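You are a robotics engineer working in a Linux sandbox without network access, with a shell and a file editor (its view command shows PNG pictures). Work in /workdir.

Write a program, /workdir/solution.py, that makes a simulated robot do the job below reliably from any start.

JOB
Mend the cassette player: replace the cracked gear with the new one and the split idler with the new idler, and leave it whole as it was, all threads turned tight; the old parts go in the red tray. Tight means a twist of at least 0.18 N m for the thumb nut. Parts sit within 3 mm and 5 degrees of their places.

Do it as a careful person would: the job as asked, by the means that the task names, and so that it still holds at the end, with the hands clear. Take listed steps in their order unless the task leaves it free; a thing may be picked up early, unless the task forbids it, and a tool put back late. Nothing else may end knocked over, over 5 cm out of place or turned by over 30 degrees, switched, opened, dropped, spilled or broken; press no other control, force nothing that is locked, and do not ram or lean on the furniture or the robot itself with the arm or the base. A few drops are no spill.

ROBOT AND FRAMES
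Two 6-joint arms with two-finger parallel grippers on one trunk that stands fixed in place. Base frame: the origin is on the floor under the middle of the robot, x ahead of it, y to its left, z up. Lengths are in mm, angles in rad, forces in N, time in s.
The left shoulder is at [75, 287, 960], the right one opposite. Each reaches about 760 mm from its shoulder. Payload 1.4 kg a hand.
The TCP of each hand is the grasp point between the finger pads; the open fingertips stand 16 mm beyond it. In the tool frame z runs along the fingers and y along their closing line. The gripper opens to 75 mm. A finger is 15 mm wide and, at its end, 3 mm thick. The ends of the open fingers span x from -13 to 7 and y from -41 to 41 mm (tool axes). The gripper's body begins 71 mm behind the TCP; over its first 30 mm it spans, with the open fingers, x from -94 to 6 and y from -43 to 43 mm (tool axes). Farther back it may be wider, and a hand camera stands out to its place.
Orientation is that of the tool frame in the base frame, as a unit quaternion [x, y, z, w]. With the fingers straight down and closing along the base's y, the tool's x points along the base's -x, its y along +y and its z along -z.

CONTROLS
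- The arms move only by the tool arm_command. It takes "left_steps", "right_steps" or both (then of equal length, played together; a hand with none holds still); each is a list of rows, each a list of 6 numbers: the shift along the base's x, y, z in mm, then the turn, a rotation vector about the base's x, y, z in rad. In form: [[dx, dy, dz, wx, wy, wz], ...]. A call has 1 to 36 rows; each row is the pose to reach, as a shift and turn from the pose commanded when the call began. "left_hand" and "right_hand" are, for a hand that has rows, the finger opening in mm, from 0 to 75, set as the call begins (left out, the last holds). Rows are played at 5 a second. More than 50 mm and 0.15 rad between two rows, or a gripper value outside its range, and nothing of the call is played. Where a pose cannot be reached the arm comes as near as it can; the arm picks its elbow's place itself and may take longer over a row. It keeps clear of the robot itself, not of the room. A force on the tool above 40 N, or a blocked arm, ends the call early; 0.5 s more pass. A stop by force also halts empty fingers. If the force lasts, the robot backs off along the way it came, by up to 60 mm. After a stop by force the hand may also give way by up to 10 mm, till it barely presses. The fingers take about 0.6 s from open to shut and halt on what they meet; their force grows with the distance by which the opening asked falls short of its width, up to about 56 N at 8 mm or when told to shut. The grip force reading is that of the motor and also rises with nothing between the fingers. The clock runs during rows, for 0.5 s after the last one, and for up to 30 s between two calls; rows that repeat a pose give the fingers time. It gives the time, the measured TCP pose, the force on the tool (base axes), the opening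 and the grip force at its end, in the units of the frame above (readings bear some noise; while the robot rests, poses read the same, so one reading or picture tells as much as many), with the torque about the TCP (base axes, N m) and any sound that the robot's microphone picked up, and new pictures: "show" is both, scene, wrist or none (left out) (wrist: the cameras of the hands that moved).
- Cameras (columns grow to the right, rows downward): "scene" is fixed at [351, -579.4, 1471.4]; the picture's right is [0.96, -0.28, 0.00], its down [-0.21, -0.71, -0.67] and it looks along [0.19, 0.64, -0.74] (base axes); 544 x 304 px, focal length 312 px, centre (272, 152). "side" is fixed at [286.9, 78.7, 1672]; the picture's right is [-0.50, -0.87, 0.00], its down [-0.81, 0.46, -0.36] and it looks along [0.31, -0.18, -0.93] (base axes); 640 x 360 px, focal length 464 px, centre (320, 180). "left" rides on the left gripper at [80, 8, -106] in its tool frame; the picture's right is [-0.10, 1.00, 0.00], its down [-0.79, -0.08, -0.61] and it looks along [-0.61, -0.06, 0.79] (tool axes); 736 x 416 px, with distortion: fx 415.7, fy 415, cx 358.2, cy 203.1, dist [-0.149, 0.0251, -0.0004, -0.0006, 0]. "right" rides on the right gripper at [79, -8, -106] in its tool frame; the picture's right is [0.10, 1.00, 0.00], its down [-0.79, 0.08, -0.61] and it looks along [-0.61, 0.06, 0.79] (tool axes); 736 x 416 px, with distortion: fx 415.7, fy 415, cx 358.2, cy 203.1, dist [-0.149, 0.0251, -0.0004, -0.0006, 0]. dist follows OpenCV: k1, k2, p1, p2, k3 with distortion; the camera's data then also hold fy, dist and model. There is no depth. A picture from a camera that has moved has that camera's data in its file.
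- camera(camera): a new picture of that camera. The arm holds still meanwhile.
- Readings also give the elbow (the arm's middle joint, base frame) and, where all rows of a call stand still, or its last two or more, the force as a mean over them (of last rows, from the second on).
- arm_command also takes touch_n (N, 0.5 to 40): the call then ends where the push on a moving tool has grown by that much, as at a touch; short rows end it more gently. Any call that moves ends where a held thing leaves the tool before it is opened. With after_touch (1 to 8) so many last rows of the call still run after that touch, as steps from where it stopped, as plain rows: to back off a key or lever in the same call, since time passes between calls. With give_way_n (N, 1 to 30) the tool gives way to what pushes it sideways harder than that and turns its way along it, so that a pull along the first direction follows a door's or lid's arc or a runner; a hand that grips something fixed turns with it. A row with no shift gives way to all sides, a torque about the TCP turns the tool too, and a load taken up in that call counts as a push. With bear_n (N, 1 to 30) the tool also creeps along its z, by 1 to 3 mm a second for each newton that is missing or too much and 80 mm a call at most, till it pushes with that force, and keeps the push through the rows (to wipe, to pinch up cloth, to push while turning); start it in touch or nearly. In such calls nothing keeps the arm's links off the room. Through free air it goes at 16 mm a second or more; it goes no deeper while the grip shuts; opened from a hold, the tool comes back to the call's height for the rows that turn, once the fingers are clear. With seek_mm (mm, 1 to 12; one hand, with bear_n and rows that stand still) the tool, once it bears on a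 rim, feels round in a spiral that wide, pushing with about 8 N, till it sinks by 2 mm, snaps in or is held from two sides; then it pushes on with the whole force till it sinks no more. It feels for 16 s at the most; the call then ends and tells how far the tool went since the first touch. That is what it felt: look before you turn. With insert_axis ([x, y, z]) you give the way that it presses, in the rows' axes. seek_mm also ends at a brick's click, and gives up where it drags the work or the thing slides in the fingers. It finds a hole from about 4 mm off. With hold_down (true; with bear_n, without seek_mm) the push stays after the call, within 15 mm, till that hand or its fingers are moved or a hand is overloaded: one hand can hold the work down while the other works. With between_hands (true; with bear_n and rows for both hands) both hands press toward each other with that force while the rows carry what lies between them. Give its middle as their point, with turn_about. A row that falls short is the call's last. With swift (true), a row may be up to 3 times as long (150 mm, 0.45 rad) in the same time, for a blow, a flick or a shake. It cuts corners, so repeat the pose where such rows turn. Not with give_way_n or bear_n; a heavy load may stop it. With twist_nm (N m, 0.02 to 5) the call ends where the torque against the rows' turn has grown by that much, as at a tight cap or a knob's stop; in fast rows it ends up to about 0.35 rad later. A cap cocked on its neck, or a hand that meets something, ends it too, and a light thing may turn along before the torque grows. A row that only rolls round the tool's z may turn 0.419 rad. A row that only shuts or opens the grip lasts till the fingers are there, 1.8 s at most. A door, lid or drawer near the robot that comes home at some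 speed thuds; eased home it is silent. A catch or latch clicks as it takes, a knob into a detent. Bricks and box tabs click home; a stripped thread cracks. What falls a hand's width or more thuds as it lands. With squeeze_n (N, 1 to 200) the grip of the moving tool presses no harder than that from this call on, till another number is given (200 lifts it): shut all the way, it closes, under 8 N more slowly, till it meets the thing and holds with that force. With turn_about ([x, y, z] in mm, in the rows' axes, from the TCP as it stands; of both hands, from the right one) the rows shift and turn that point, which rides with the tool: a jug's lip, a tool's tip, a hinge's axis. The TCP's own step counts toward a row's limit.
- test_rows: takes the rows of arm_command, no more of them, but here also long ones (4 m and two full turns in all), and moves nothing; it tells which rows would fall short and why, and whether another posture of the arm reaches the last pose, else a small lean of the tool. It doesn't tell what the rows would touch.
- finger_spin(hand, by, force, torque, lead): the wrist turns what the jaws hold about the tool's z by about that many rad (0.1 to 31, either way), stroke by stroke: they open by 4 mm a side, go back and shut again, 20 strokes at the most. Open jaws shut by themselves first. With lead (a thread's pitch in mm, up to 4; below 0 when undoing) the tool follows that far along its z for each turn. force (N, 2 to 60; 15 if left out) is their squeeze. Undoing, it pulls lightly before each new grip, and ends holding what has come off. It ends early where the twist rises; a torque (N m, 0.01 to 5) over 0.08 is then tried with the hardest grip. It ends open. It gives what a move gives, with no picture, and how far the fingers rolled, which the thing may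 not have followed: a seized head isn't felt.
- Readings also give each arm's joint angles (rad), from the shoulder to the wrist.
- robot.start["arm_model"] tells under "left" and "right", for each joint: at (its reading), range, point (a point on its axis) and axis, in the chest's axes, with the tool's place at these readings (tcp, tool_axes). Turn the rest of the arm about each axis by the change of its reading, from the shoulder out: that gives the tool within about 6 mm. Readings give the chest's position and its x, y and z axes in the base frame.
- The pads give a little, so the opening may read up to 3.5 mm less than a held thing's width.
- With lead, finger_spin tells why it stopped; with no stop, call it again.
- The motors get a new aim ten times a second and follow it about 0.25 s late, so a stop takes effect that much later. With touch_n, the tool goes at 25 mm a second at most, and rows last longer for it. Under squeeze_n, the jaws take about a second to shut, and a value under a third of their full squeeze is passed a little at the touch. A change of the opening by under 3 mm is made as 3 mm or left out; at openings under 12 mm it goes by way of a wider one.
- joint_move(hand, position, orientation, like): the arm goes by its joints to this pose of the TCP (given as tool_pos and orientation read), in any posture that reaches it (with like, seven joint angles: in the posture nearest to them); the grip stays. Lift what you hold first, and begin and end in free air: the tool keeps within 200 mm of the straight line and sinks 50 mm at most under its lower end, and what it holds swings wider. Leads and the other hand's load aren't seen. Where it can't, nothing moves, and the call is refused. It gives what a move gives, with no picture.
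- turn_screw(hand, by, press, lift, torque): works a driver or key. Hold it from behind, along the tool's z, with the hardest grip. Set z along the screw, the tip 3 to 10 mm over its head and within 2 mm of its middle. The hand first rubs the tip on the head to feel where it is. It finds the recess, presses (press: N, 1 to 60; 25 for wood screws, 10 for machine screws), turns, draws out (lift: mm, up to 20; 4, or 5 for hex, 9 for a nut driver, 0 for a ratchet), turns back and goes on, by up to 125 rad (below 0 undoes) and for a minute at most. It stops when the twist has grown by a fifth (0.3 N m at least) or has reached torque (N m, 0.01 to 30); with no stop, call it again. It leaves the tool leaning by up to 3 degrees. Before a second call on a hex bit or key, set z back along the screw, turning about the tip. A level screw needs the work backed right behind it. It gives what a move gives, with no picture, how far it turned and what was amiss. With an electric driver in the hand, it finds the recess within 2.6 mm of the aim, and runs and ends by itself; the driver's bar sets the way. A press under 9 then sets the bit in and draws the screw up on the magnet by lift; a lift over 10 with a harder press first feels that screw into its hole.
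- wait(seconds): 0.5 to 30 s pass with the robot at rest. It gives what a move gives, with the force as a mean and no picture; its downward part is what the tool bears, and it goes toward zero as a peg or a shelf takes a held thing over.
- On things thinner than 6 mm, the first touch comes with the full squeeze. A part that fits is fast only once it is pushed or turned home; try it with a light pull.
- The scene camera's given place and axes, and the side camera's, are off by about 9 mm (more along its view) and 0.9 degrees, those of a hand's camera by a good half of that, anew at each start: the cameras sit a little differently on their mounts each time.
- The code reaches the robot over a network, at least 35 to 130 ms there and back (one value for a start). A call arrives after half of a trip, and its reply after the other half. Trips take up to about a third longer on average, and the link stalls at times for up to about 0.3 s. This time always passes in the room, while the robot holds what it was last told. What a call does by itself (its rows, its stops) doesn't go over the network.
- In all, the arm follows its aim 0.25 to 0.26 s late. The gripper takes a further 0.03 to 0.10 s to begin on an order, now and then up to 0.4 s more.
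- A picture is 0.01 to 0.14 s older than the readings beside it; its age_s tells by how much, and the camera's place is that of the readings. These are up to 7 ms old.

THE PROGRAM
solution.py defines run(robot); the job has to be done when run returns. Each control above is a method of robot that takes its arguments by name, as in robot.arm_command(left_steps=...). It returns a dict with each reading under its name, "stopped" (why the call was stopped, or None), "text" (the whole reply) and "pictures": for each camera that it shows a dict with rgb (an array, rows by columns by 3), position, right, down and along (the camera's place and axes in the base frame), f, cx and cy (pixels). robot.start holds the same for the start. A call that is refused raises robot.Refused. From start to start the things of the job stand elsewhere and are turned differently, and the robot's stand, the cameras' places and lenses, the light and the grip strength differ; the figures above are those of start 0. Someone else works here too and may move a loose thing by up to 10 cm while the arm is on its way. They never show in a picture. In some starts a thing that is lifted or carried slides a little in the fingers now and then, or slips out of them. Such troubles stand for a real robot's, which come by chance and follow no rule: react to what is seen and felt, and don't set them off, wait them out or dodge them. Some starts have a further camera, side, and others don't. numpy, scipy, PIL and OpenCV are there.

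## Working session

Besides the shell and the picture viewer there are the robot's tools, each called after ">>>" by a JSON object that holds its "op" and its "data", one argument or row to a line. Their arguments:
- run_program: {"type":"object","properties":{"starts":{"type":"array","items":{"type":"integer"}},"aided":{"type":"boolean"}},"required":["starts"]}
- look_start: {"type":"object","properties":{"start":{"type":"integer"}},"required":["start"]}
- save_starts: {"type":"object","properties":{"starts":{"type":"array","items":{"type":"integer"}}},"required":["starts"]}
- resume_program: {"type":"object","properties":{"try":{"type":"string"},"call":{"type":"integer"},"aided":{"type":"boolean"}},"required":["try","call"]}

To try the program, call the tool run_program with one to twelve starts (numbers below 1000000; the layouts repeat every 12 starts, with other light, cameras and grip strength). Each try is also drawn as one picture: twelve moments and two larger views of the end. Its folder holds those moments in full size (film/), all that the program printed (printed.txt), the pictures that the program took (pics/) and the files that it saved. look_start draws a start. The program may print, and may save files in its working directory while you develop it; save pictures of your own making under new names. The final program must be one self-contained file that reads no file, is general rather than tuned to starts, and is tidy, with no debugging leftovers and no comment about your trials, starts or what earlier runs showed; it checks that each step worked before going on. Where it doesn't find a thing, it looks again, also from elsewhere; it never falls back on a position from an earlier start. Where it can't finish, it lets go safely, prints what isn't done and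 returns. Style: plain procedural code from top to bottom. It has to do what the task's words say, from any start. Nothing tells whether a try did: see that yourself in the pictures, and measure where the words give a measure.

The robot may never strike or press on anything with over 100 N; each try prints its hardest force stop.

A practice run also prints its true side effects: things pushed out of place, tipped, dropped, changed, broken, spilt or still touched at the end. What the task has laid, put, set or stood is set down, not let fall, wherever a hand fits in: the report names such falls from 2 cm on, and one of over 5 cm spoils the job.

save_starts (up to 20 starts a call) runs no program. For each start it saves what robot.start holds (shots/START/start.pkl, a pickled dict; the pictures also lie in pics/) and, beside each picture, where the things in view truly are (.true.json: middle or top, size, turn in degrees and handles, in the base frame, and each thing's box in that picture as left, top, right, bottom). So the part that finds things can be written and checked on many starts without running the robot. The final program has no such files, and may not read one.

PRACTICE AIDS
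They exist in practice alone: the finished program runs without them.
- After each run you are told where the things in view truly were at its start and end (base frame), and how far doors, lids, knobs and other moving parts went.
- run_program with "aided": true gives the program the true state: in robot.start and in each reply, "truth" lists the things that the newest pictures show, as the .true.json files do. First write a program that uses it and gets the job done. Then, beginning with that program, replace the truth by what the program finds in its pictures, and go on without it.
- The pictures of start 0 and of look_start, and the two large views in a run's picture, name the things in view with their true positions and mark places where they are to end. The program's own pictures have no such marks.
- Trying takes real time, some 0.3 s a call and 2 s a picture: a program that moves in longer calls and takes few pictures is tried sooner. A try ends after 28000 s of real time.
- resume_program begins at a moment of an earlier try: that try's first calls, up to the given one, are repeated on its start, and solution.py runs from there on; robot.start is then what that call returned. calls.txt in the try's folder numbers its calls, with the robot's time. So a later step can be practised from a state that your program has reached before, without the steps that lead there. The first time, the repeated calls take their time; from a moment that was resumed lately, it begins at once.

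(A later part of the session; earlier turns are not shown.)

```bash
cd /workdir; ls; cat b.sh; wc -l src2/*; cat src2/a.py
```

```text
b.sh
ba0.pkl
ba0.py
build.sh
dims.py
dr.sh
drop.txt
e1.py
e2.py
e3.py
ed.py
explore_head.py
fing.py
fing2.py
kin.py
kk.py
kk2.py
km.py
lay.py
mont.py
off.py
pics
pm.pkl
pm.py
resume.txt
runs
shots
solution.py
spot.pkl
src
src2
src2_bak030
src_old1
start0
sumr.sh
t1.py
t2.py
t3.py
t4.py
t5.py
t6.py
t_find.py
t_map.py
t_spot.py
t_spot2.py
tmp1.py
tmp2.py
tmp3.py
tmp4.py
tmp5.py
tmp6.py
v
v.png
vis.py
zoom.py
#!/bin/bash
cd /workdir/src2
if [ "$1" = final ]; then cat a.py b.py c.py | grep -v '  # dev$' > ../solution.py; else cat a.py b.py c.py dev.py "$@" > ../solution.py; fi
python3 -c "import ast;ast.parse(open('../solution.py').read())"
  502 src2/a.py
  554 src2/b.py
  592 src2/c.py
  102 src2/dev.py
   33 src2/x_drop.py
   15 src2/x_flip.py
   11 src2/x_seek.py
   10 src2/x_shift.py
 1819 total
"""Mend the cassette player: swap its gear and idler, close it up tight and put the old parts in the red tray.

Lengths are in mm and angles in rad, and a pose is a 4 x 4 matrix. The arms read their own poses only roughly, so each
arm first calibrates itself on the player, and every grasp and insertion is aimed with the hand camera by fitting the
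outlines of the things to the picture. A step that meets a surprise frees the hand, looks again and starts over.
"""
from types import SimpleNamespace

import cv2
import numpy as np
from scipy.ndimage import gaussian_filter1d
from scipy.optimize import least_squares
from scipy.spatial import cKDTree
from scipy.spatial.transform import Rotation

TABLE = 740.0                 # height of the table top
CLEAR = TABLE + 118           # the TCP travels at this height or above
PLATE = 32.0                  # height of the player's deck plate over the table
CASE = (-160, 90, -70, 70)    # the player's case about the reel's axis: x from, to, y from, to
BODY = (-160, 90, -88, 70)    # the same with its row of keys
TRAYS = {'red': (160, 130, 25), 'blue': (240, 170, 12)}
JOINTS = [0, 1, 3, 4, 5, 6]   # the joints that move, among the seven readings
FLEX = 1.5                    # how far the arm bends under a light touch
THREAD = 6.0                  # how far a thumb nut runs on its stud
LOW = 1.9                     # a thumb nut that seems no farther up than this may be on its seat
REACH = 452                   # farthest from the shoulder that an upright hand can swing round a thumb nut
TIGHT = 0.3                   # twist for the thumb nuts in N m, well over the 0.18 that is asked
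TIPPING = (-.66, .82)         # least and greatest pitch of a hand whose fingertips are on the table
FULL = 200                    # squeeze_n that leaves the grip unlimited

# Colour of a thing against its surroundings, as a direction in RGB; ANY takes every contrast.
ANY, LIGHT, DARK = (0, 0, 0), (.58, .58, .58), (-.58, -.58, -.58)
BRASS, BLUE, GREEN, STEEL = (.9, .3, -1.2), (-1., -.2, 1.2), (-1., 1.2, -.6), (-.4, .2, 1.2)

# How far a thing may be from where it is expected: along x, y, z and about them.
ROUGHLY = (15, 15, 15, .07, .07, .07)
LYING = (6, 6, 1.5, .004, .004, .08)
FLAT = (4, 4, .1, .003, .003, .05)
PINNED = (.4, .4, 4, .01, .01, .01)
IN_HAND = (2, 2, 1.5, .02, .02, .03)

# Outline of a finger in the tool frame, with y counted from its pad.
FINGER = np.array([[-31.5, .6, -18.4], [-5.2, -.05, 14.6], [5.6, .35, 16],
                   [6.75, 2.6, 15.2], [6.8, 7.4, -12], [6.9, 12.6, -24.9]])


class Surprise(Exception):
    """The 'part', its 'lie', the 'player', the 'tray' or the 'way' is not as expected; the step can be tried again."""


class Trouble(Exception):
    """The job cannot go on."""


# ---------------------------------------------------------------- poses

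inv = np.linalg.inv


def frame(place=(0, 0, 0), turn=(0, 0, 0)):
    T = np.eye(4)
    T[:3, :3] = cv2.Rodrigues(np.array(turn, float))[0]
    T[:3, 3] = place
    return T


def put(T, points):
    return np.asarray(points, float) @ T[:3, :3].T + T[:3, 3]


def gap(A, B):
    """Shift and turn, in the outer axes, that lead from pose A to pose B."""
    return np.r_[B[:3, 3] - A[:3, 3], Rotation.from_matrix(B[:3, :3] @ A[:3, :3].T).as_rotvec()]


def shifted(T, move):
    return frame(T[:3, 3] + move[:3], move[3:]) @ frame(-T[:3, 3]) @ T


def blend(A, B, share):
    return shifted(A, gap(A, B) * share)


def raised(T, by):
    return frame([0, 0, by]) @ T


def spun(T, angle):
    return T @ frame(turn=[0, 0, angle])


def heading(T):
    return np.arctan2(T[1, 0], T[0, 0])


def level(T, height=TABLE):
    return frame([*T[:2, 3], height], [0, 0, heading(T)])


def apart(A, B):
    """About how far the rim of the player moves between two poses."""
    move = gap(A, B)
    return np.linalg.norm(move[:2]) + 150 * abs(move[5])


def down(place, yaw, pitch=0.0):
    """Tool pose with the fingers down, their tips tilted by pitch toward the direction yaw."""
    return frame(place, [0, 0, yaw]) @ frame(turn=[0, -pitch, 0]) @ np.diag([-1., 1, -1, 1])


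def at_height(xy, z):
    return np.c_[xy, np.broadcast_to(z, len(xy))]


# ---------------------------------------------------------------- shapes of the things

def drum(x, y, radius, z0, z1, tint=None, count=None):
    """Upright cylinder, as points on its outline with their outward normals; without a tint it only hides things."""
    angles = np.linspace(0, 2 * np.pi, count or int(10 + 2.5 * radius), endpoint=False)
    out = np.c_[np.cos(angles), np.sin(angles)]
    return dict(xy=[x, y] + radius * out, out=out, z0=z0, z1=z1, tint=tint)


def face(x, radius, z, tint, count=None):
    """Round patch or hole on top of a part."""
    return drum(x, 0, radius, z + .02, z + .02, tint, count)


def slab(x0, x1, y0, y1, z0, z1, tint=None):
    corners = np.array([[x0, y0], [x1, y0], [x1, y1], [x0, y1], [x0, y0]], float)
    xy, out = [], []
    for a, b in zip(corners, corners[1:]):
        length = np.linalg.norm(b - a)
        way, count = (b - a) / length, int(2 + length / 3)
        xy.append(np.linspace(a + way, b - way, count))
        out.append(np.tile([way[1], -way[0]], (count, 1)))
    return dict(xy=np.vstack(xy), out=np.vstack(out), z0=z0, z1=z1, tint=tint)


def wheel(radius, x0, x1, height, tint):
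    """Cylinder that lies along x, as the points of its two rims."""
    rim = drum(0, height, radius, 0, 0)['xy']
    return dict(rims=np.vstack([np.insert(rim, 0, x, 1) for x in (x0, x1)]), z1=height + radius, tint=tint)


def moved(solids, T):
    return [dict(s, xy=s['xy'] @ T[:2, :2].T + T[:2, 3], out=s['out'] @ T[:2, :2].T,
                 z0=s['z0'] + T[2, 3], z1=s['z1'] + T[2, 3]) for s in solids]


def box_rim(T, box, z=0.0):
    return put(T, at_height(slab(*box, 0, 0)['xy'][::2], z))


def box_distance(T, box, points):
    """Distance on the table from a box at pose T; below zero inside it."""
    xy = put(inv(T), at_height(np.atleast_2d(points)[:, :2], TABLE))[:, :2]
    beyond = np.maximum(np.array(box)[::2] - xy, xy - np.array(box)[1::2])
    return np.linalg.norm(np.maximum(beyond, 0), axis=1) + np.minimum(beyond.max(1), 0)


def new_part(name, solids, size, grip, seat, pin, along=0.0, threaded=False, fitted=True):
    """A part is size wide and is gripped with the fingertips grip over its foot, along from its middle.

    It belongs at seat in the player, over a pin whose top is at height pin. It is either fitted (a nut: up over its
    seat), or in a hand, or it lies at place.
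    """
    return SimpleNamespace(name=name, solids=solids, size=size, grip=grip, seat=frame(seat), pin=pin, along=along,
                           round=not along, threaded=threaded, fitted=fitted, lie='upright', up=0.0, place=None,
                           wrong=[])


def shape_nut(nut, lie):
    """Give a thumb nut the shape and the grip that it has when it lies that way."""
    bore = face(0, 3.05, 14, DARK, 10)
    nut.lie, nut.round = lie, lie != 'on edge'
    nut.solids, nut.grip = {'upright': ([drum(0, 0, 12.6, 4, 14, BRASS), bore], 6.5),
                            'neck up': ([drum(0, 0, 12.6, 0, 10, BRASS), drum(0, 0, 7, 10, 14, ANY), bore], 1),
                            'on edge': ([wheel(12.6, -5, 5, 12.6, BRASS), wheel(7, -9, -5, 12.6, BRASS)], 7)}[lie]
    return nut


def describe_player(job):
    job.deck = [slab(-153.9, 83.7, -63.5, 63.4, 31.9, 31.9, LIGHT), slab(-150.8, -70.9, 12.1, 60, 31.9, 32.8, GREEN),
                drum(-118.8, -26, 30.9, 31.9, 36.1, DARK), drum(-39, 46.8, 13.6, 32, 46)]
    job.deck += [drum(x, y, 2.3, 31.9, 33.2, STEEL) for x, y in ((76.2, -57), (-75.2, -56.9), (76, 57.8))]
    job.deck += [drum(x, 0, 5.8, 31.9, 53, BRASS) for x in (-65, 65)]
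    bar = [slab(-78, 78, -11, 11, 0, 8, ANY), face(-65, 3.7, 8, ANY), face(0, 3.1, 8, ANY), face(65, 3.7, 8, ANY)]
    bore = face(0, 2.55, 8.9, DARK, 16)
    gear = [drum(0, 0, 21.2, 0, 8.8), face(0, 21.2, 8.8, ANY), bore]
    idler = [drum(0, 0, 17.35, 0, 8.8, DARK), face(0, 12.05, 8.8, BRASS), bore]
    gear_seat, idler_seat = (-24, -22, 32.8), (20.5, 20.4, 33)
    job.nuts = [shape_nut(new_part(name, [], 25, 0, (x, 0, 61), 70.5, threaded=True), 'upright')
                for name, x in (('outer thumb nut', 65), ('inner thumb nut', -65))]
    job.bar = new_part('bridge bar', bar, 22, 1.5, (0, 0, 53), 70.5, along=14)
    job.reel = new_part('reel wheel', [drum(0, 0, 25.1, 10.5, 18.2, BLUE)], 50, 11, (0, 0, 33), 60)
    job.old = [new_part('cracked gear', [drum(0, 0, 21, 0, 8.7, BRASS)], 42, 1, gear_seat, 44.5),
               new_part('split idler', [drum(0, 0, 17.35, 0, 8.8, ANY), idler[1]], 35, 1, idler_seat, 44.5)]
    job.new = [new_part('new gear', gear, 42, 1, gear_seat, 44.5, fitted=False),
               new_part('new idler', idler, 35, 1, idler_seat, 44.5, fitted=False)]
    job.parts = job.nuts + [job.bar, job.reel] + job.old + job.new


def player_solids(job):
    return job.deck + [s for p in job.parts if p.fitted for s in moved(p.solids, raised(p.seat, p.up))]


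def pose_of(arm, part):
    return arm.player @ raised(part.seat, part.up) if part.fitted else part.place


def spine(part, T):
    """Points on top of a part such that discs of its width about them cover it."""
    return put(T, [[x, 0, part.solids[0]['z1']] for x in (np.linspace(-68, 68, 9) if part.along else [0])])


def other_parts(job, part):
    return [p for p in job.parts if p is not part and (p.fitted or p.place is not None)]


# ---------------------------------------------------------------- fitting outlines to a picture

def project(pic, points):
    """Pixels of points given in the camera's frame."""
    depth = np.maximum(points[..., 2], 1.0)
    x, y = points[..., 0] / depth, points[..., 1] / depth
    k1, k2, p1, p2, k3 = pic.get('dist', np.zeros(5))
    r2 = x * x + y * y
    gain = 1 + r2 * (k1 + r2 * (k2 + r2 * k3))
    u = x * gain + 2 * p1 * x * y + p2 * (r2 + 2 * x * x)
    v = y * gain + 2 * p2 * x * y + p1 * (r2 + 2 * y * y)
    return np.stack([pic['f'] * u + pic['cx'], pic.get('fy', pic['f']) * v + pic['cy']], -1)


def paint(image, pixels, value, margin=7):
    hull = cv2.convexHull(np.clip(pixels, -3000, 3000).astype(np.int32))
    cv2.fillConvexPoly(image, hull, value)
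    cv2.polylines(image, [hull], True, value, margin)


def outline(pic, T, solid):
    rims = solid['rims'] if 'rims' in solid else np.vstack([at_height(solid['xy'], solid[z]) for z in ('z0', 'z1')])
    return project(pic, put(T, rims))


def contour(pic, T, solid):
    """Points and tangents of the line that bounds a solid as the camera sees it."""
    if 'rims' not in solid:
        near = ((inv(T)[:2, 3] - solid['xy']) * solid['out']).sum(1) > 0
        heights = np.where(near, solid['z0'], solid['z1'])
        return np.c_[at_height(solid['xy'], heights), at_height(solid['out'][:, ::-1] * [-1, 1], 0)]
    hull = cv2.convexHull(outline(pic, T, solid).astype(np.float32), clockwise=True, returnPoints=False)
    loop = solid['rims'][np.append(hull, hull[0])]
    run = np.r_[0, np.cumsum(np.linalg.norm(np.diff(loop, axis=0), axis=1))]
    points = np.transpose([np.interp(np.arange(0, run[-1], 2), run, values) for values in loop.T])
    return np.c_[points, np.gradient(points, 2, axis=0)]


def edges(pic, T, solids, hidden):
    """Rows of point, tangent and tint for the outline points of solids at pose T that the camera can see."""
    top = np.full(hidden.shape, -1e4, np.float32)
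    rows = []
    for s in sorted(solids, key=lambda s: s['z1']):
        paint(top, outline(pic, T, s), float(s['z1']))
        if s['tint'] is not None:
            line = contour(pic, T, s)
            rows.append(np.c_[line, np.tile([*s['tint'], s['z1']], (len(line), 1))])
    top[hidden] = 1e4
    rows = np.vstack(rows)
    pixels = project(pic, put(T, rows[:, :3]))
    inside = (pixels > 4).all(1) & (pixels < np.array(top.shape[::-1]) - 5).all(1)
    rows, (u, v) = rows[inside], pixels[inside].astype(int).T
    return rows[top[v, u] <= rows[:, 9] + .01]


def edge_hits(image, pixels, normals, tints, reach, span):
    """Offsets along each normal at which the colour steps the right way, and how much each of them counts."""
    offsets = np.arange(-reach, reach + .01, .5)
    profile = 0
    for aside in np.linspace(-span, span, 5):
        line = (pixels + aside * normals[:, ::-1] * [1, -1])[:, None] + offsets[:, None] * normals[:, None]
        profile += cv2.remap(image, line.astype(np.float32), None, cv2.INTER_LINEAR, None, cv2.BORDER_REPLICATE) / 5
    slope = 2 * gaussian_filter1d(profile, 2.0, axis=1, order=1)
    step = np.where(tints[:, None].any(2), -(slope * tints[:, None]).sum(2), np.linalg.norm(slope, axis=2))
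    step /= gaussian_filter1d(profile.mean(2), 4.0, axis=1) + 25
    before, here, after = step[:, :-2], step[:, 1:-1], step[:, 2:]
    peak = (here > before) & (here >= after) & (here > .012)
    fine = (before - after) / np.minimum(2 * (before - 2 * here + after), -1e-9)
    return offsets[1:-1] + .5 * np.clip(fine, -1, 1), peak * np.minimum(here / .06, 1) ** 2


def fit(pic, guess, edges_at, spread, reach, span=1.5):
    """Move a pose in the camera's frame until its edges lie on those of the picture, searching reach pixels wide.

    Gives the pose, the share of edge points that found an edge, and the information matrix.
    """
    image = pic['rgb'].astype(np.float32)
    prior = np.diag(1 / np.square(spread))
    x = np.zeros(6)
    while True:
        T = guess @ frame(x[:3], x[3:])
        rows = edges_at(T)
        if len(rows) < 8:
            return T, 0.0, prior
        pixels = project(pic, put(T, rows[:, :3]))
        along = project(pic, put(T, rows[:, :3] + .1 * rows[:, 3:6])) - pixels
        normals = along[:, ::-1] * [-1, 1] / np.linalg.norm(along, axis=1, keepdims=True)
        nudged = [project(pic, put(guess @ frame(y[:3], y[3:]), rows[:, :3])) for y in x + 1e-4 * np.eye(6)]
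        J = ((nudged - pixels) * normals).sum(2).T / 1e-4
        offsets, strength = edge_hits(image, pixels, normals, rows[:, 6:9], reach + 3, span)
        change = np.zeros(6)
        for sigma in np.geomspace(reach / 2, max(reach / 6, .6), 8):
            votes = strength * np.exp(-.5 * ((offsets - (J @ change)[:, None]) / sigma) ** 2)
            total = votes.sum(1)
            aim, weight = (votes * offsets).sum(1) / (total + 1e-9), total / (total + .15)
            information = J.T @ (J * weight[:, None]) / (2 * sigma) ** 2
            change = np.linalg.solve(information + prior, J.T @ (weight * aim) / (2 * sigma) ** 2 - prior @ x)
        x = x + change
        if reach <= 3:
            DEV.dbg = pic, pixels + normals * aim[:, None], weight  # dev
            return guess @ frame(x[:3], x[3:]), weight.mean(), information
        reach = max(3, reach / 2)


def fit_solids(view, solids, guess, spread, reach, span=1.5):
    """As fit, for solids that are expected at a pose in the room."""
    T, quality, information = fit(view.pic, inv(view.cam) @ guess,
                                  lambda T: edges(view.pic, T, solids, view.hidden), spread, reach, span)
    return view.cam @ T, quality, information


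def fit_part(view, part, guess, spread, reaches, doubt=.15):
    """Best pose and quality for a part; a fit that ignores its colours counts less by doubt."""
    plain = [dict(s, tint=s['tint'] and ANY) for s in part.solids]
    fits = []
    for reach in reaches:
        for solids, less in ((part.solids, 0), (plain, doubt)):
            T, quality, _ = fit_solids(view, solids, guess, spread, reach, 3)
            fits.append((T, quality - less))
            DEV.fits.append((quality - less, DEV.dbg, gap(guess, T)))  # dev
    DEV.best(part.name)  # dev
    return max(fits, key=lambda f: f[1])


def finger_edges(opening):
    rows = []
    for side in (1, -1):
        corners = (FINGER + [0, opening / 2, 0]) * [1, side, 1]
        for a, b, count in zip(corners, corners[1:], (14, 5, 3, 12, 8)):
            way = (a - b) * side / np.linalg.norm(b - a)
            rows.append(np.c_[a + np.linspace(.12, .88, count)[:, None] * (b - a), np.tile([*way, *DARK], (count, 1))])
    return np.vstack(rows)


def finger_mask(pic, mount, opening):
    mask = np.zeros(pic['rgb'].shape[:2], np.uint8)
    root = np.array([FINGER[0], FINGER[4], [7, 0, -12], [7, 28, -58], [7, 30, -72], [-70, 0, -72], [7, 0, -72]])
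    pieces = [(piece + [0, opening / 2, 0]) * [1, side, 1] for piece in (FINGER[:5], root) for side in (1, -1)]
    for piece in pieces + [[[7, y, z] for y in np.linspace(-70, 70, 9) for z in (-59, -90)]]:
        paint(mask, project(pic, put(inv(mount), piece)), 1)
    return mask > 0


# ---------------------------------------------------------------- finding things in a picture

def top_view(view, centre, half, grain):
    """A level patch about centre as seen from above: its colours, where it is visible, and its points."""
    x, y = np.meshgrid(*(np.arange(-h, h + .01, grain) for h in half))
    points = np.stack([x, y, 0 * x], -1) + centre
    ahead = put(inv(view.cam), points)
    pixels = project(view.pic, ahead).astype(np.float32)
    seen = (cv2.remap((~view.hidden).astype(np.uint8), pixels, None, cv2.INTER_NEAREST) > 0) & (ahead[..., 2] > 20)
    blur = max(.3, .4 * grain * view.pic['f'] / np.linalg.norm(view.cam[:3, 3] - centre))
    smooth = cv2.GaussianBlur(view.pic['rgb'].astype(np.float32), (0, 0), blur)
    return cv2.remap(smooth, pixels, None, cv2.INTER_LINEAR, None, cv2.BORDER_REPLICATE), seen, points


def mosaic(views, centre, half, slant=9.0):
    """Median of the top views, each used only where its camera looks down steeply enough."""
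    layers = []
    for view in views:
        rgb, seen, points = top_view(view, np.array(centre, float), half, 3.0)
        seen &= np.linalg.norm(points[..., :2] - view.cam[:2, 3], axis=2) < slant * (view.cam[2, 3] - centre[2])
        layers.append(np.ma.array(rgb, mask=np.repeat(~seen[..., None], 3, 2)))
    return np.ma.median(np.ma.stack(layers), 0).filled(0), points


def hues(rgb):
    """Redness, blueness and brightness, little changed by the strength of the light."""
    r, g, b = np.moveaxis(np.asarray(rgb, np.float32), -1, 0)
    total = r + g + b + 30
    return np.stack([(r - g) / total, (b - (r + g) / 2) / total, .15 * np.log(total)], -1)


def coloured(rgb, name):
    r, g, b = np.moveaxis(rgb / (rgb.sum(-1, keepdims=True) + 30), -1, 0)
    return {'red': (r - g > .17) & (g - b < .06),
            'brass': (r - b > .17) & (g - b > .11) & (r - g > .02) & (r - g < .15),
            'blue': (b - r > .11) & (b - g > .06),
            'green': (g - r > .07) & (g - b > .01)}[name]


def patches(mask, points):
    """The connected areas of a mask as points on the table, largest first."""
    mask = cv2.morphologyEx(mask.astype(np.uint8), cv2.MORPH_OPEN, np.ones((3, 3), np.uint8))
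    count, labels = cv2.connectedComponents(mask)
    return sorted((points[labels == k][:, :2] for k in range(1, count)), key=len, reverse=True)


def rectangle(points):
    centre, sides, angle = cv2.minAreaRect(points.astype(np.float32))
    return frame([*centre, TABLE], [0, 0, np.radians(angle + 90 * (sides[1] > sides[0]))]), np.sort(sides)[::-1]


def peaks(score, count, radius):
    found = []
    for _ in range(count):
        _, best, _, pixel = cv2.minMaxLoc(score)
        found.append((best, pixel))
        cv2.circle(score, pixel, radius, -1, -1)
    return found


def spot_player(view, centre):
    """Rough poses for the player, best first, from matching a coloured sketch of it at every turn."""
    grain, limit = 4.0, np.float32([.08, .1, 9])
    x, y = np.meshgrid(np.arange(-174, 105, grain), np.arange(-99, 85, grain))
    sketch = np.tile(np.float32([50, 100, 80]), x.shape + (1,))
    for x0, x1, y0, y1, colour in ((*CASE, (55, 55, 60)), (-154, 84, -63, 63, (130, 127, 108)),
                                   (-151, -71, 12, 60, (45, 105, 55)), (-72, -49, -88, -70, (170, 60, 60)),
                                   (-47, 70, -88, -70, (180, 180, 180))):
        sketch[(x > x0) & (x < x1) & (y > y0) & (y < y1)] = colour
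    for x0, y0, radius, colour in ((-119, -26, 31, (60, 60, 65)), (-24, -22, 21, (170, 140, 70)),
                                   (0, 0, 25, (100, 110, 135))):
        sketch[np.hypot(x - x0, y - y0) < radius] = colour
    sketch = cv2.GaussianBlur(np.clip(hues(sketch), -limit, limit), (0, 0), 1.0)
    rgb, seen, _ = top_view(view, centre, (440, 440), grain)
    scene = np.clip(hues(rgb), -limit, limit)
    scene[~seen] = scene[seen].mean(0) if seen.any() else 0
    middle = (len(scene) - 1) / 2
    found, poses = [], []
    for degrees in range(0, 360, 4):
        turned = cv2.warpAffine(scene, cv2.getRotationMatrix2D((middle, middle), degrees, 1), scene.shape[:2],
                                borderMode=cv2.BORDER_REPLICATE)
        for score, pixel in peaks(cv2.matchTemplate(turned, sketch, cv2.TM_CCOEFF_NORMED), 3, 12):
            origin = (np.array(pixel) - middle) * grain - [x[0, 0], y[0, 0]]
            found.append((score, frame(centre, [0, 0, np.radians(degrees)]) @ frame([*origin, -PLATE])))
    for _, T in sorted(found, key=lambda f: -f[0]):
        if len(poses) < 8 and all(apart(T, other) > 55 for other in poses):
            poses.append(T)
    return poses


def spot_part(view, part, centre, half):
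    """Rough poses for a part that lies flat at the height of centre, from matching the directions of its edges."""
    grain = 1.5
    rgb, seen, points = top_view(view, np.add(centre, [0, 0, part.solids[0]['z1']]), (half, half), grain)
    smooth = cv2.GaussianBlur(np.log(rgb + 25), (0, 0), 1.0)
    slope = np.gradient(smooth, axis=1) + 1j * np.gradient(smooth, axis=0)
    field = (slope ** 2).sum(2) / ((np.abs(slope) ** 2).sum(2) + .003) * seen
    found = []
    for yaw in np.arange(0, np.pi, .05) if part.along else [0]:
        rims = moved([s for s in part.solids if np.ptp(s['xy']) > 10], frame(turn=[0, 0, yaw]))
        cells = np.round(np.vstack([s['xy'] for s in rims]) / grain).astype(int)
        normals = np.vstack([s['out'] for s in rims]) @ [1, 1j]
        reach = np.abs(cells).max()
        kernel = np.zeros((2 * reach + 1,) * 2, complex)
        np.add.at(kernel, (cells[:, 1] + reach, cells[:, 0] + reach), normals ** 2 / len(normals))
        score = sum(cv2.filter2D(f(field).astype(np.float32), -1, f(kernel), borderType=cv2.BORDER_CONSTANT)
                    for f in (np.real, np.imag))
        found += [(best, frame([*points[v, u, :2], centre[2]], [0, 0, yaw])) for best, (u, v) in peaks(score, 5, 8)]
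    return [T for score, T in sorted(found, key=lambda f: -f[0])[:5] if score > .3]


def spot_brass(view, player, centre, half):
    """Rough poses for brass things of a thumb nut's size at the height of centre, apart from the player's works."""
    mask = view.hidden.astype(np.uint8)
    paint(mask, outline(view.pic, inv(view.cam) @ player, slab(-76, 76, -44, 14, PLATE, 72)), 1)
    view = SimpleNamespace(pic=view.pic, cam=view.cam, hidden=mask > 0)
    rgb, seen, points = top_view(view, np.add(centre, [0, 0, 9]), (half, half), 1.5)
    return [frame([*patch.mean(0), centre[2]]) for patch in patches(coloured(rgb, 'brass') & seen, points)
            if 110 < len(patch) < 450 and np.ptp(patch, axis=0).max() < 45]


def spot_tray(views, name):
    """The tray of that colour, or None."""
    length, breadth, height = TRAYS[name]
    for slant in (1.0, 1.4):
        rgb, points = mosaic(views, [450, 0, TABLE + height], (360, 600), slant)
        for patch in patches(coloured(rgb, name), points)[:3]:
            T, sides = rectangle(patch)
            log('tray', name, slant, T[:2, 3], sides)  # dev
            if np.abs(sides - [length, breadth]).max() < 17:
                return SimpleNamespace(pose=T, box=np.array([-length, length, -breadth, breadth]) / 2, height=height)
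    return None


def red_under(view, part, place):
    """Whether the red tray's floor shows at and around place."""
    rgb, seen, _ = top_view(view, place[:3, 3], (part.size / 2 + 8,) * 2, 2.0)
    log('   red', coloured(rgb, 'red')[seen].sum(), seen.sum(), seen.size)  # dev
    return coloured(rgb, 'red')[seen].sum() >= .6 * seen.sum()
```

```bash
cd /workdir; cat src2/b.py
```

```text
# ---------------------------------------------------------------- the arms

def read_tool(arm):
    reply = arm.job.reply
    return frame(reply[arm.side + '_tool_pos'], Rotation.from_quat(reply[arm.side + '_orientation']).as_rotvec())


def joints(arm):
    return np.array(arm.job.reply[arm.side + '_joint angles'])[JOINTS]


def width(arm):
    return arm.job.reply[arm.side + '_grip_width']


def new_arm(job, side):
    """An arm's model and state.

    span keeps the elbow bent and the wrist off its stops; fix corrects the six joint readings, the shoulder's pose and
    the tool's pose; mount is the camera's pose on the tool; player is the player's pose as this arm last saw it; goal
    is the commanded pose; held is the pose of the part in the hand, in the tool frame.
    """
    model = job.reply['arm_model'][side]
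    axes, points, zero, span = (np.array(model[key], float)[JOINTS] for key in ('axis', 'point', 'at', 'range'))
    span[2, 0], span[3] = .55, .97 * span[3]
    arm = SimpleNamespace(job=job, side=side, axes=axes / np.linalg.norm(axes, axis=1, keepdims=True), points=points,
                          zero=zero, span=span, chest=frame(job.reply['chest position']),
                          tool=frame(model['tcp'], Rotation.from_matrix(np.transpose(model['tool_axes'])).as_rotvec()),
                          fix=np.zeros(18), player=None, shut=False, part=None, held=None, out=True)
    arm.goal = read_tool(arm)
    pic = job.reply['pictures'][side]
    axes = np.array([pic['right'], pic['down'], pic['along']]).T
    given = inv(arm.goal) @ frame(pic['position'], Rotation.from_matrix(axes).as_rotvec())
    T, quality, _ = fit(pic, inv(given), lambda T: finger_edges(width(arm)), (5, 5, 7, .006, .006, .006), 40)
    log('mount %.2f' % quality)  # dev
    arm.mount = inv(T) if quality > .3 else given
    return arm


def forward(arm, q):
    """Tool pose and Jacobian of the arm's model at joint angles q."""
    T, ways, places = arm.chest, [], []
    for axis, point, angle in zip(arm.axes, arm.points, q - arm.zero):
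        ways.append(T[:3, :3] @ axis)
        places.append(put(T, point))
        link = frame(turn=axis * angle)
        link[:3, 3] = point - link[:3, :3] @ point
        T = T @ link
    T = T @ arm.tool
    return T, np.c_[np.cross(ways, T[:3, 3] - places), ways].T


def corrected(arm, q, fix):
    return frame(fix[6:9], fix[9:12]) @ forward(arm, q + fix[:6])[0] @ frame(fix[12:15], fix[15:])


def tool_pose(arm):
    """Where the tool truly is."""
    q = joints(arm)
    return corrected(arm, q, arm.fix) @ inv(forward(arm, q)[0]) @ read_tool(arm)


def joint_step(J, miss, damping):
    scale = np.repeat([1, 200], 3)
    J = J * scale[:, None]
    return J.T @ np.linalg.solve(J @ J.T + damping * np.eye(6), miss * scale)


def solve(arm, T, q=None):
    """Joint readings that truly bring the tool nearest to T, searched for from q on, and by how much they miss it."""
    goal = inv(frame(arm.fix[6:9], arm.fix[9:12])) @ T @ inv(frame(arm.fix[12:15], arm.fix[15:]))
    if q is None:
        q = np.array([np.arctan2(*(goal[1::-1, 3] - arm.points[0, 1::-1])) * arm.axes[0, 2], .7, 1.3, 1.1, 1.57, 0])
    for _ in range(40):
        q = np.clip(q, *arm.span.T)
        here, J = forward(arm, q + arm.fix[:6])
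        miss = gap(here, goal)
        step = joint_step(J, miss, 9)
        step = joint_step(J * np.where(step > 0, q < arm.span[:, 1], q > arm.span[:, 0]), miss, 9)
        if np.abs(step).max() < 2e-4:
            break
        q = q + step * min(1, .6 / np.abs(step).max())
    return np.clip(q, *arm.span.T), np.linalg.norm(miss * np.repeat([1, 200], 3))


def shoulder(arm):
    return put(frame(arm.fix[6:9], arm.fix[9:12]), [*arm.points[0, :2], TABLE + 100])[:2]


def bearing(arm, T):
    return np.arctan2(*(T[:2, 3] - shoulder(arm))[::-1])


def distance(arm, T):
    return np.linalg.norm(T[:2, 3] - shoulder(arm))


def nearest_arm(job, T):
    return min(job.arms, key=lambda arm: distance(arm, T))


def holders(job, part):
    return [arm for arm in job.arms if arm.part is part]


def reach_cost(arm, T):
    """Above zero where the arm falls short of T, is nearly stretched, or has its wrist near a stop."""
    q, miss = solve(arm, T)
    return miss + 30 * (max(0, .75 - q[2]) + max(0, abs(q[3]) - 1.4) + max(0, abs(q[5]) - 1.85))


# ---------------------------------------------------------------- moving

def play(arm, rows, opening=None, **options):
    """Play rows and keep track of the commanded pose. A lost part or a stop that was not asked for is a surprise."""
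    job, rows = arm.job, np.array(rows, float)
    if opening is not None:
        options[arm.side + '_hand'], arm.shut = float(opening), opening == 0
    try:
        job.reply = job.robot.arm_command(**{arm.side + '_steps': np.round(rows, 5).tolist()}, **options)
    except job.robot.Refused as refusal:
        log('REFUSED', refusal)  # dev
        raise Surprise('way') from refusal
    DEV.said()  # dev
    stopped = job.reply['stopped']
    if stopped or 'out of reach' in job.reply['text'] or 'now the measured' in job.reply['text']:
        arm.goal = read_tool(arm)
    else:
        arm.goal = shifted(arm.goal, rows[-1])
    if arm.part and width(arm) < arm.part.size - 6:
        raise Surprise('part')
    if stopped and not ('twist_nm' in options and 'torque' in stopped):
        raise Surprise('way')
    return job.reply


def lead(arm):
    """How far the command lies ahead of the tool; beyond the joints' friction it tells of a push."""
    return gap(read_tool(arm), arm.goal)


def straight(move, count):
    return np.arange(1, count + 1)[:, None] / count * move


def glide(arm, T, pace=20.0, gain=1.0):
    """Go straight toward T, by pace mm a row."""
    q = joints(arm)
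    miss = (gap(tool_pose(arm), T).reshape(2, 3) @ frame(turn=arm.fix[9:12])[:3, :3]).ravel()
    truly, as_read = forward(arm, q + arm.fix[:6])[1], forward(arm, q)[1]
    move = gain * (miss + (as_read - truly) @ joint_step(truly, miss, 25))
    count = np.ceil(max(np.linalg.norm(move[:3]) / pace, np.linalg.norm(move[3:]) / .1))
    play(arm, straight(move, int(np.clip(count, 1, 36))))


def sweep(arm, poses, **options):
    """Follow a path of poses that begins where the tool is."""
    q, path = joints(arm), []
    for T in poses:
        q = solve(arm, T, q)[0]
        path.append(forward(arm, q)[0] @ inv(corrected(arm, q, arm.fix)) @ T)
    return play(arm, [gap(path[0], T) for T in path[1:]], **options)


def travel(arm, T, opening=None):
    """Go to T through free air by turning the joints evenly."""
    start, end = joints(arm), solve(arm, T)[0]
    legs = int(np.abs(end - start).max() / 1.8) + 1
    for stop in np.linspace(start, end, legs + 1)[1:]:
        for count in range(1, 37):
            path = [forward(arm, q)[0] for q in np.linspace(joints(arm), stop, count + 1)]
            rows = np.array([gap(path[0], pose) for pose in path])
            steps = np.diff(rows, axis=0)
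            if np.linalg.norm(steps[:, :3], axis=1).max() < 35 and np.linalg.norm(steps[:, 3:], axis=1).max() < .14:
                break
        play(arm, rows[1:], opening)
    if np.linalg.norm(lead(arm)[:3]) > 14: log('BIG LEAD', lead(arm) * DEG)  # dev


def settle(arm, T, within, tries=6, points=((0, 0, 16),)):
    """Correct for the soft joints until the given points of the tool frame are where T puts them."""
    for _ in range(tries):
        here = tool_pose(arm)
        miss = put(T, points) - put(here, points)
        if (np.linalg.norm(miss[:, :2], axis=1).max() < within and abs(miss[:, 2].mean()) < max(2, 1.5 * within)
                and np.linalg.norm(gap(here, T)[3:]) < .025):
            return
        glide(arm, T, gain=.7)


def touch_down(arm, T, depth):
    """Step down over T until the hand stops following; False if it gets depth below T without a touch."""
    stalls = 0
    while (height := tool_pose(arm)[2, 3]) > T[2, 3] - depth:
        glide(arm, raised(blend(tool_pose(arm), raised(T, height - T[2, 3]), .5), -4), 2.1)
        stalls = stalls + 1 if height - tool_pose(arm)[2, 3] < 1.2 else 0
        DEV.steps.append('%.1f/%.0f' % (height - tool_pose(arm)[2, 3], lead(arm)[2]))  # dev
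        if stalls > 1 and lead(arm)[2] < -10.5:
            DEV.flush()  # dev
            return True
    DEV.flush()  # dev
    return False


def relax(arm, upward=1.0):
    """Take the command back to where the tool is, so that it pushes no more."""
    move = [0, 0, upward, 0, 0, 0] - lead(arm)
    play(arm, straight(move, int(max(np.linalg.norm(move[:3]) / 6, np.linalg.norm(move[3:]) / .1)) + 1))


def high(T):
    return raised(T, max(CLEAR - T[2, 3], 15))


def rise(arm):
    """Go up to the travelling height, as straight as the arm can."""
    glide(arm, corrected(arm, solve(arm, high(tool_pose(arm)), joints(arm))[0], arm.fix), 12)


def fingers(arm, opening, **options):
    play(arm, np.zeros((1, 6)), opening, **options)


def home(arm):
    if arm.out:
        travel(arm, down([290, 1.15 * arm.points[0, 1], 960], 0), 0)
    arm.out = False


def use(arm):
    """Only one arm at a time is out over the table."""
    for other in arm.job.arms:
        if other is not arm:
            home(other)
    arm.out = True
    arm.job.busy = arm


# ---------------------------------------------------------------- looking

def snap(arm):
    """A view: the hand camera's picture, its true pose, and the pixels that the fingers hide."""
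    pic = play(arm, np.zeros((2, 6)), show='wrist')['pictures'][arm.side]
    DEV.keep(arm, pic)  # dev
    return SimpleNamespace(pic=pic, cam=tool_pose(arm) @ arm.mount, hidden=finger_mask(pic, arm.mount, width(arm)))


def past_load(arm, view):
    """The view without what the held part hides."""
    mask = view.hidden.astype(np.uint8)
    for solid in arm.part.solids if arm.part else []:
        paint(mask, outline(view.pic, inv(arm.mount) @ arm.held, solid), 1, 15)
    return SimpleNamespace(pic=view.pic, cam=view.cam, hidden=mask > 0)


def look_at(arm, target, turn, pitch, away):
    """View of a point from about that far away, with the hand turned and tilted so against the arm's direction."""
    use(arm)
    way = bearing(arm, frame(target))
    options = []
    for lean in np.arange(0, .65, .08):
        T = frame(turn=lean * np.array([np.sin(way), -np.cos(way), 0])) @ down((0, 0, 0), way + turn, pitch)
        cam = T @ arm.mount
        ray = cam[:3, :3] @ [0, -.18, 1]
        far = max(away, (target[2] - cam[2, 3] - CLEAR - 45 * bool(arm.part)) / ray[2])
        options.append(frame(target - cam[:3, 3] - far * ray) @ T)
    travel(arm, min(options, key=lambda T: max(reach_cost(arm, T), .5)), 0)
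    return past_load(arm, snap(arm))


def see_player(arm, view):
    view, solids = past_load(arm, view), player_solids(arm.job)
    T, quality, _ = fit_solids(view, solids, arm.player, (4, 4, 3, .01, .01, .02), 12)
    if quality < .6:
        other, better, _ = fit_solids(view, solids, arm.player, (12, 12, 4, .02, .02, .06), 40)
        if better > quality + .03:
            T, quality = other, better
    DEV.draw('player %.2f' % quality)  # dev
    log('   look %.2f' % quality, gap(arm.player, T) * DEG)  # dev
    if quality < .42:
        raise Surprise('player')
    arm.player = T


def look(arm):
    """A view of the player from close by, which also corrects where this arm has it."""
    view = snap(arm)
    see_player(arm, view)
    return view


def see_part(view, part, guess, spread, reaches=(10, 30)):
    T, quality = fit_part(view, part, guess, spread, reaches)
    if quality < .42:
        part.wrong.append(spine(part, guess).mean(0))
        raise Surprise('part')
    return T


def see_lie(view, nut):
    """Note how a loose nut lies; it is a surprise if that is not as was thought."""
    def best(lie, yaws, bonus=0.0):
        fits = [fit_part(view, shape_nut(nut, lie), spun(nut.place, yaw), LYING, (10, 30)) for yaw in yaws]
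        T, quality = max(fits, key=lambda f: f[1])
        return quality + bonus, lie, T

    thought = nut.lie
    options = [best('upright', [0]), best('neck up', [0], .12)]
    if options[0][0] < .77:
        options.append(best('on edge', np.arange(12) * np.pi / 6, .05))
    quality, lie, T = max(options, key=lambda option: option[0])
    log('   lie', [(o[1], '%.2f' % o[0]) for o in options])  # dev
    if quality < .55:
        shape_nut(nut, thought).wrong.append(spine(nut, nut.place).mean(0))
        raise Surprise('part')
    shape_nut(nut, lie).place = T
    if lie != thought:
        raise Surprise('lie')


def see_held(arm, view):
    T, quality = fit_part(view, arm.part, tool_pose(arm) @ arm.held, IN_HAND, (6, 16), 0)
    if quality > .45:
        arm.held = inv(tool_pose(arm)) @ T


def sits(arm, part):
    """Look whether the part sits on its pin or stud, and note how far up a nut is."""
    view = look(arm)
    seat = arm.player @ part.seat
    T, quality = fit_part(view, part, raised(seat, part.up), PINNED, (6, 14))
    x, y, up = (inv(seat) @ T)[:3, 3]
    part.fitted = quality > .5 and np.hypot(x, y) < 2 and -3 < up < 3 + THREAD * part.threaded
    part.up = np.clip(up, 0, THREAD) if part.fitted and part.threaded else 0.0
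    log('   sits', part.fitted, '%.2f up %.1f' % (quality, up))  # dev
    return part.fitted


# ---------------------------------------------------------------- calibration and the map of the table

def find_player(arm):
    """Pose of the player and its information matrix, searching from several places."""
    job = arm.job
    places = [np.array([480, y, TABLE + PLATE]) for y in (-40, 80, -140)]
    if job.player is not None:
        places.insert(0, put(job.player, [-35, 0, PLATE]))
    for turn in (0, .6, -.6):
        for place in places:
            view = look_at(arm, place, turn, .1, 330)
            for guess in spot_player(view, place):
                T, quality, information = fit_solids(view, player_solids(job), guess, ROUGHLY, 24)
                DEV.draw('find player %.2f' % quality)  # dev
                log('find player %.2f' % quality)  # dev
                if quality > .55:
                    return T, information
    raise Trouble('the cassette player was not found')


def place_player(job, T):
    job.player = level(T)
    for arm in job.arms:
        arm.player = job.player


def on_tool(arm, T):
    """Joint readings and the pose T as seen from the tool, which stay true when the calibration changes."""
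    return joints(arm), inv(corrected(arm, joints(arm), arm.fix)) @ T


def calibrate(arm, sightings):
    """Choose the arm's corrections so that all its sightings put the player in one place."""
    prior = np.repeat([.05, .05, 25, .03, 1.5, .01], 3)
    noise = np.diag(np.square([1, 1, .7, .003, .003, .003]))
    floor = np.diag(np.repeat([.01, 100], 3))
    roots = [np.linalg.cholesky(inv(inv(information + floor) + noise)).T for _, _, information in sightings]

    def misses(fix):
        errors = [gap(np.eye(4), inv(corrected(arm, q, fix) @ seen) @ arm.job.player) for q, seen, _ in sightings]
        return np.concatenate([root @ error for root, error in zip(roots, errors)] + [fix / prior])

    arm.fix = least_squares(misses, arm.fix, x_scale=prior, max_nfev=12).x
    DEV.res = np.linalg.norm(misses(arm.fix)[:-18].reshape(-1, 6), axis=1)  # dev


def survey(arm):
    """Calibrate the arm on views of the player from all round, then view its side of the table; gives the views."""
    job = arm.job
    T, information = find_player(arm)
    if job.player is None:
        place_player(job, T)
    sightings, views = [(*on_tool(arm, T), information)], []
    calibrate(arm, sightings)
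    for turn, pitch, away in ((0, .4, 230), (.9, 0, 300), (1.5, 0, 220), (0, 0, 220), (-.9, 0, 300), (-1.5, 0, 220)):
        view = look_at(arm, put(job.player, [-25, 0, 45]), turn, pitch, away)
        views.append((view, *on_tool(arm, view.cam)))
        T, quality, information = fit_solids(view, player_solids(job), job.player, ROUGHLY, 24)
        DEV.draw('survey %.2f' % quality)  # dev
        log('survey %.2f/%.0f' % (quality, np.linalg.norm(gap(job.player, T)[:3])))  # dev
        if quality > .45:
            sightings.append((*on_tool(arm, T), information))
            calibrate(arm, sightings)
    log('fix', DEV.res, np.degrees(arm.fix[:6]), arm.fix[6:9], np.degrees(arm.fix[9:12]))  # dev
    if len(sightings) < 5:
        raise Surprise('player')
    for view, q, cam in views:
        view.cam = corrected(arm, q, arm.fix) @ cam
    side = np.sign(arm.points[0, 1])
    return [view for view, _, _ in views] + [look_at(arm, np.array([470, y * side, TABLE]), turn * side, -.1, 380)
                                             for y, turn in ((200, 0), (330, 0), (330, .8), (330, -.8))]


def find_tray(job, name, arm=None):
    """Look for a tray where it was last seen, then all over the table; an arm that is given does all the looking."""
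    places = [job.trays[name].pose[:2, 3]] if name in job.trays else []
    for place in places + [(x, y) for y in (-300, -120, 120, 300) for x in (420, 560)]:
        target = np.array([*place, TABLE])
        views = [look_at(arm or nearest_arm(job, frame(target)), target, turn, -.1, 380) for turn in (0, .8, -.8)]
        if tray := spot_tray(views, name):
            return tray
    raise Trouble(f'the {name} tray was not found')


def map_table(job, views):
    """Note the trays, the near edge of the green mat, and everything else that lies about."""
    for name in TRAYS:
        job.trays[name] = spot_tray(views, name) or find_tray(job, name)
    rgb, points = mosaic(views, (450, 0, TABLE), (360, 600))
    green = coloured(rgb, 'green')
    if not (mats := patches(green, points)):
        raise Trouble('no free place on the table was found')
    job.mat = rectangle(mats[0])[0]
    turn = (heading(job.mat) + np.pi / 4) % (np.pi / 2) - np.pi / 4
    job.inward = np.array([np.cos(turn), np.sin(turn)])
    job.edge = np.percentile(mats[0] @ job.inward, .3)
    bare = (np.abs(hues(rgb)[..., :2]).max(-1) < .11) & (rgb.sum(-1) > np.median(rgb[green].sum(-1)))
    clutter = np.vstack([patch for patch in patches(~green & ~bare, points) if len(patch) > 60])[::3]
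    beyond = [box_distance(tray.pose, tray.box, clutter) - 35 for tray in job.trays.values()]
    beyond += [box_distance(job.player, BODY, clutter) - 50, inland(job, clutter) - 5]
    job.clutter = np.vstack([clutter[np.min(beyond, 0) > 0], [[1e4, 0]]])


def inland(job, points):
    return points[:, :2] @ job.inward - job.edge


def elbow_room(job, points):
    """Distance from the trays and from the things that are no part of the job."""
    return np.min([cKDTree(job.clutter).query(points[:, :2])[0]]
                  + [box_distance(tray.pose, tray.box, points) for tray in job.trays.values()], 0)


def support(job, T):
    """Height of what a part would lie on there."""
    boxes = [(job.player, CASE, PLATE), (job.player, BODY, 26)] + [(t.pose, t.box, 4) for t in job.trays.values()]
    return TABLE + next((height for pose, box, height in boxes if box_distance(pose, box, T[:2, 3])[0] < 0), 0)


def room_at(job, part, points, tray=None):
    """Room that is left around a part if it is laid at each of the points, on the table or in a tray."""
    others = [p for p in other_parts(job, part) if not p.fitted]
    limits = [cKDTree(spine(p, p.place)[:, :2]).query(points)[0] - p.size / 2 for p in others]
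    if tray:
        limits += [-box_distance(tray.pose, tray.box, points) - 8]
    else:
        limits += [elbow_room(job, points), box_distance(job.player, BODY, points), inland(job, points) + 5,
                   450 - np.linalg.norm(points - job.mat[:2, 3], axis=1)]
    return np.min(limits, 0) - part.size / 2


def table_grid(step):
    return np.mgrid[220:700:step, -600:600:step].reshape(2, -1).T.astype(float)


def free_spot(job, part, arms, tray=None):
    """A pose for the part, on the table or in a tray, with room around it and in easy reach of those arms."""
    spots = table_grid(6)
    far = np.array([np.linalg.norm(spots - shoulder(arm), axis=1) for arm in arms])
    effort = (np.maximum(0, far - 430) ** 2 / 200 + np.maximum(0, 300 - far) / 2).sum(0)
    effort += .05 * np.linalg.norm(spots - job.player[:2, 3], axis=1)
    spots, effort = spots[far.max(0) < 640], effort[far.max(0) < 640]
    options = []
    for yaw in np.arange(0, np.pi, np.pi / 8) if part.along else [0]:
        ends = spine(part, frame(turn=[0, 0, yaw]))[::2, :2]
        room = np.min([room_at(job, part, spots + end, tray) for end in ends], 0)
        cost = effort * (.3 if tray else 1) + np.maximum(0, 35 - room) ** 2 / 15 + 30 * np.maximum(0, 7 - room)
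        options.append((cost.min(), frame([*spots[cost.argmin()], TABLE + (4 if tray else 0)], [0, 0, yaw])))
        DEV.room[cost.min()] = room[cost.argmin()]  # dev
    DEV.spot(part, arms, *min(options, key=lambda option: option[0]))  # dev
    return min(options, key=lambda option: option[0])[1]


def work_place(job):
    """The nearest free pose of the player at which upright hands reach all its works."""
    def farthest(T):
        outer, inner = (T @ nut.seat for nut in job.nuts)
        return max(distance(job.right, outer), distance(job.right, T), min(distance(arm, inner) for arm in job.arms))

    def off_mat(T):
        return -inland(job, put(T, [[x, y, 0] for x in CASE[:2] for y in CASE[2:]])).min()

    def cost(T):
        move = gap(start, T)
        effort = np.linalg.norm(move[:2]) + 110 * abs(move[5])
        return effort + 6 * max(0, farthest(T) - REACH) + 2.5 * max(0, off_mat(T) - 10)

    def room(T):
        return elbow_room(job, box_rim(T, BODY)).min()

    start = job.player
    if farthest(start) < REACH + 9:
        return start
    options = [frame([x, y, 0]) @ spun(start, turn)
               for x in range(-220, 30, 10) for y in range(-150, 60, 10) for turn in np.arange(-.9, .91, .1)]
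    least = min(12, room(start) - 2)
    for T in sorted(options, key=cost):
        if off_mat(T) < 45 and room(T) > 12 and all(room(blend(start, T, share)) > least for share in (.3, .6)):
            log('work place', farthest(start), farthest(T), off_mat(T), room(T))  # dev
            return T
    return start


def pick_out(job, views, part, centre):
    """Pose of a loose part near centre, or None; other parts and places that deceived thrice don't count."""
    def possible(view, T):
        rays = np.array(known + part.wrong[:-2]) - view.cam[:3, 3]
        aside = np.cross(rays / np.linalg.norm(rays, axis=1, keepdims=True), spine(part, T).mean(0) - view.cam[:3, 3])
        return abs(support(job, T) - T[2, 3]) < 10 and (part.along or np.linalg.norm(aside, axis=1).min() > 14)

    known = [spine(p, job.player @ p.seat if p.fitted else p.place)[0] for p in other_parts(job, part) if not p.along]
    found = [(None, .58)]
    for view in views:
        for place in ([*centre[:2], TABLE + 2], [*centre[:2], TABLE + PLATE - 1]):
            found += [fit_part(view, part, level(T, support(job, T)), (4, 4, 2, .004, .004, .05), [6])
                      for T in spot_part(view, part, place, 180) if possible(view, T)]
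            if part.threaded:
                found += [(level(T, support(job, T)), .62)
                          for T in spot_brass(view, job.player, place, 220) if possible(view, T)]
    log('pick out', part.name, [('%.2f' % q, T[:3, 3]) for T, q in sorted(found[1:], key=lambda f: -f[1])[:3]])  # dev
    return max(found, key=lambda f: f[1])[0]


def search(job, part, last):
    """Look for a loose part about the pose that it last had, then farther off."""
    if part.threaded:
        shape_nut(part, 'upright')
    for shift in ((0, 0), (-110, 0), (110, 0), (0, 200), (0, -200), (150, 200), (150, -200), (0, 400), (0, -400)):
        target = np.array([*(last[:2, 3] + shift), TABLE])
        for turn in (0, .9, -.9):
            T = pick_out(job, [look_at(nearest_arm(job, frame(target)), target, turn, -.1, 340)], part, target)
            if T is not None:
                return T if np.cos(heading(T) - heading(last)) > 0 else spun(T, np.pi)
    raise Trouble(f'the {part.name} was not found')
```

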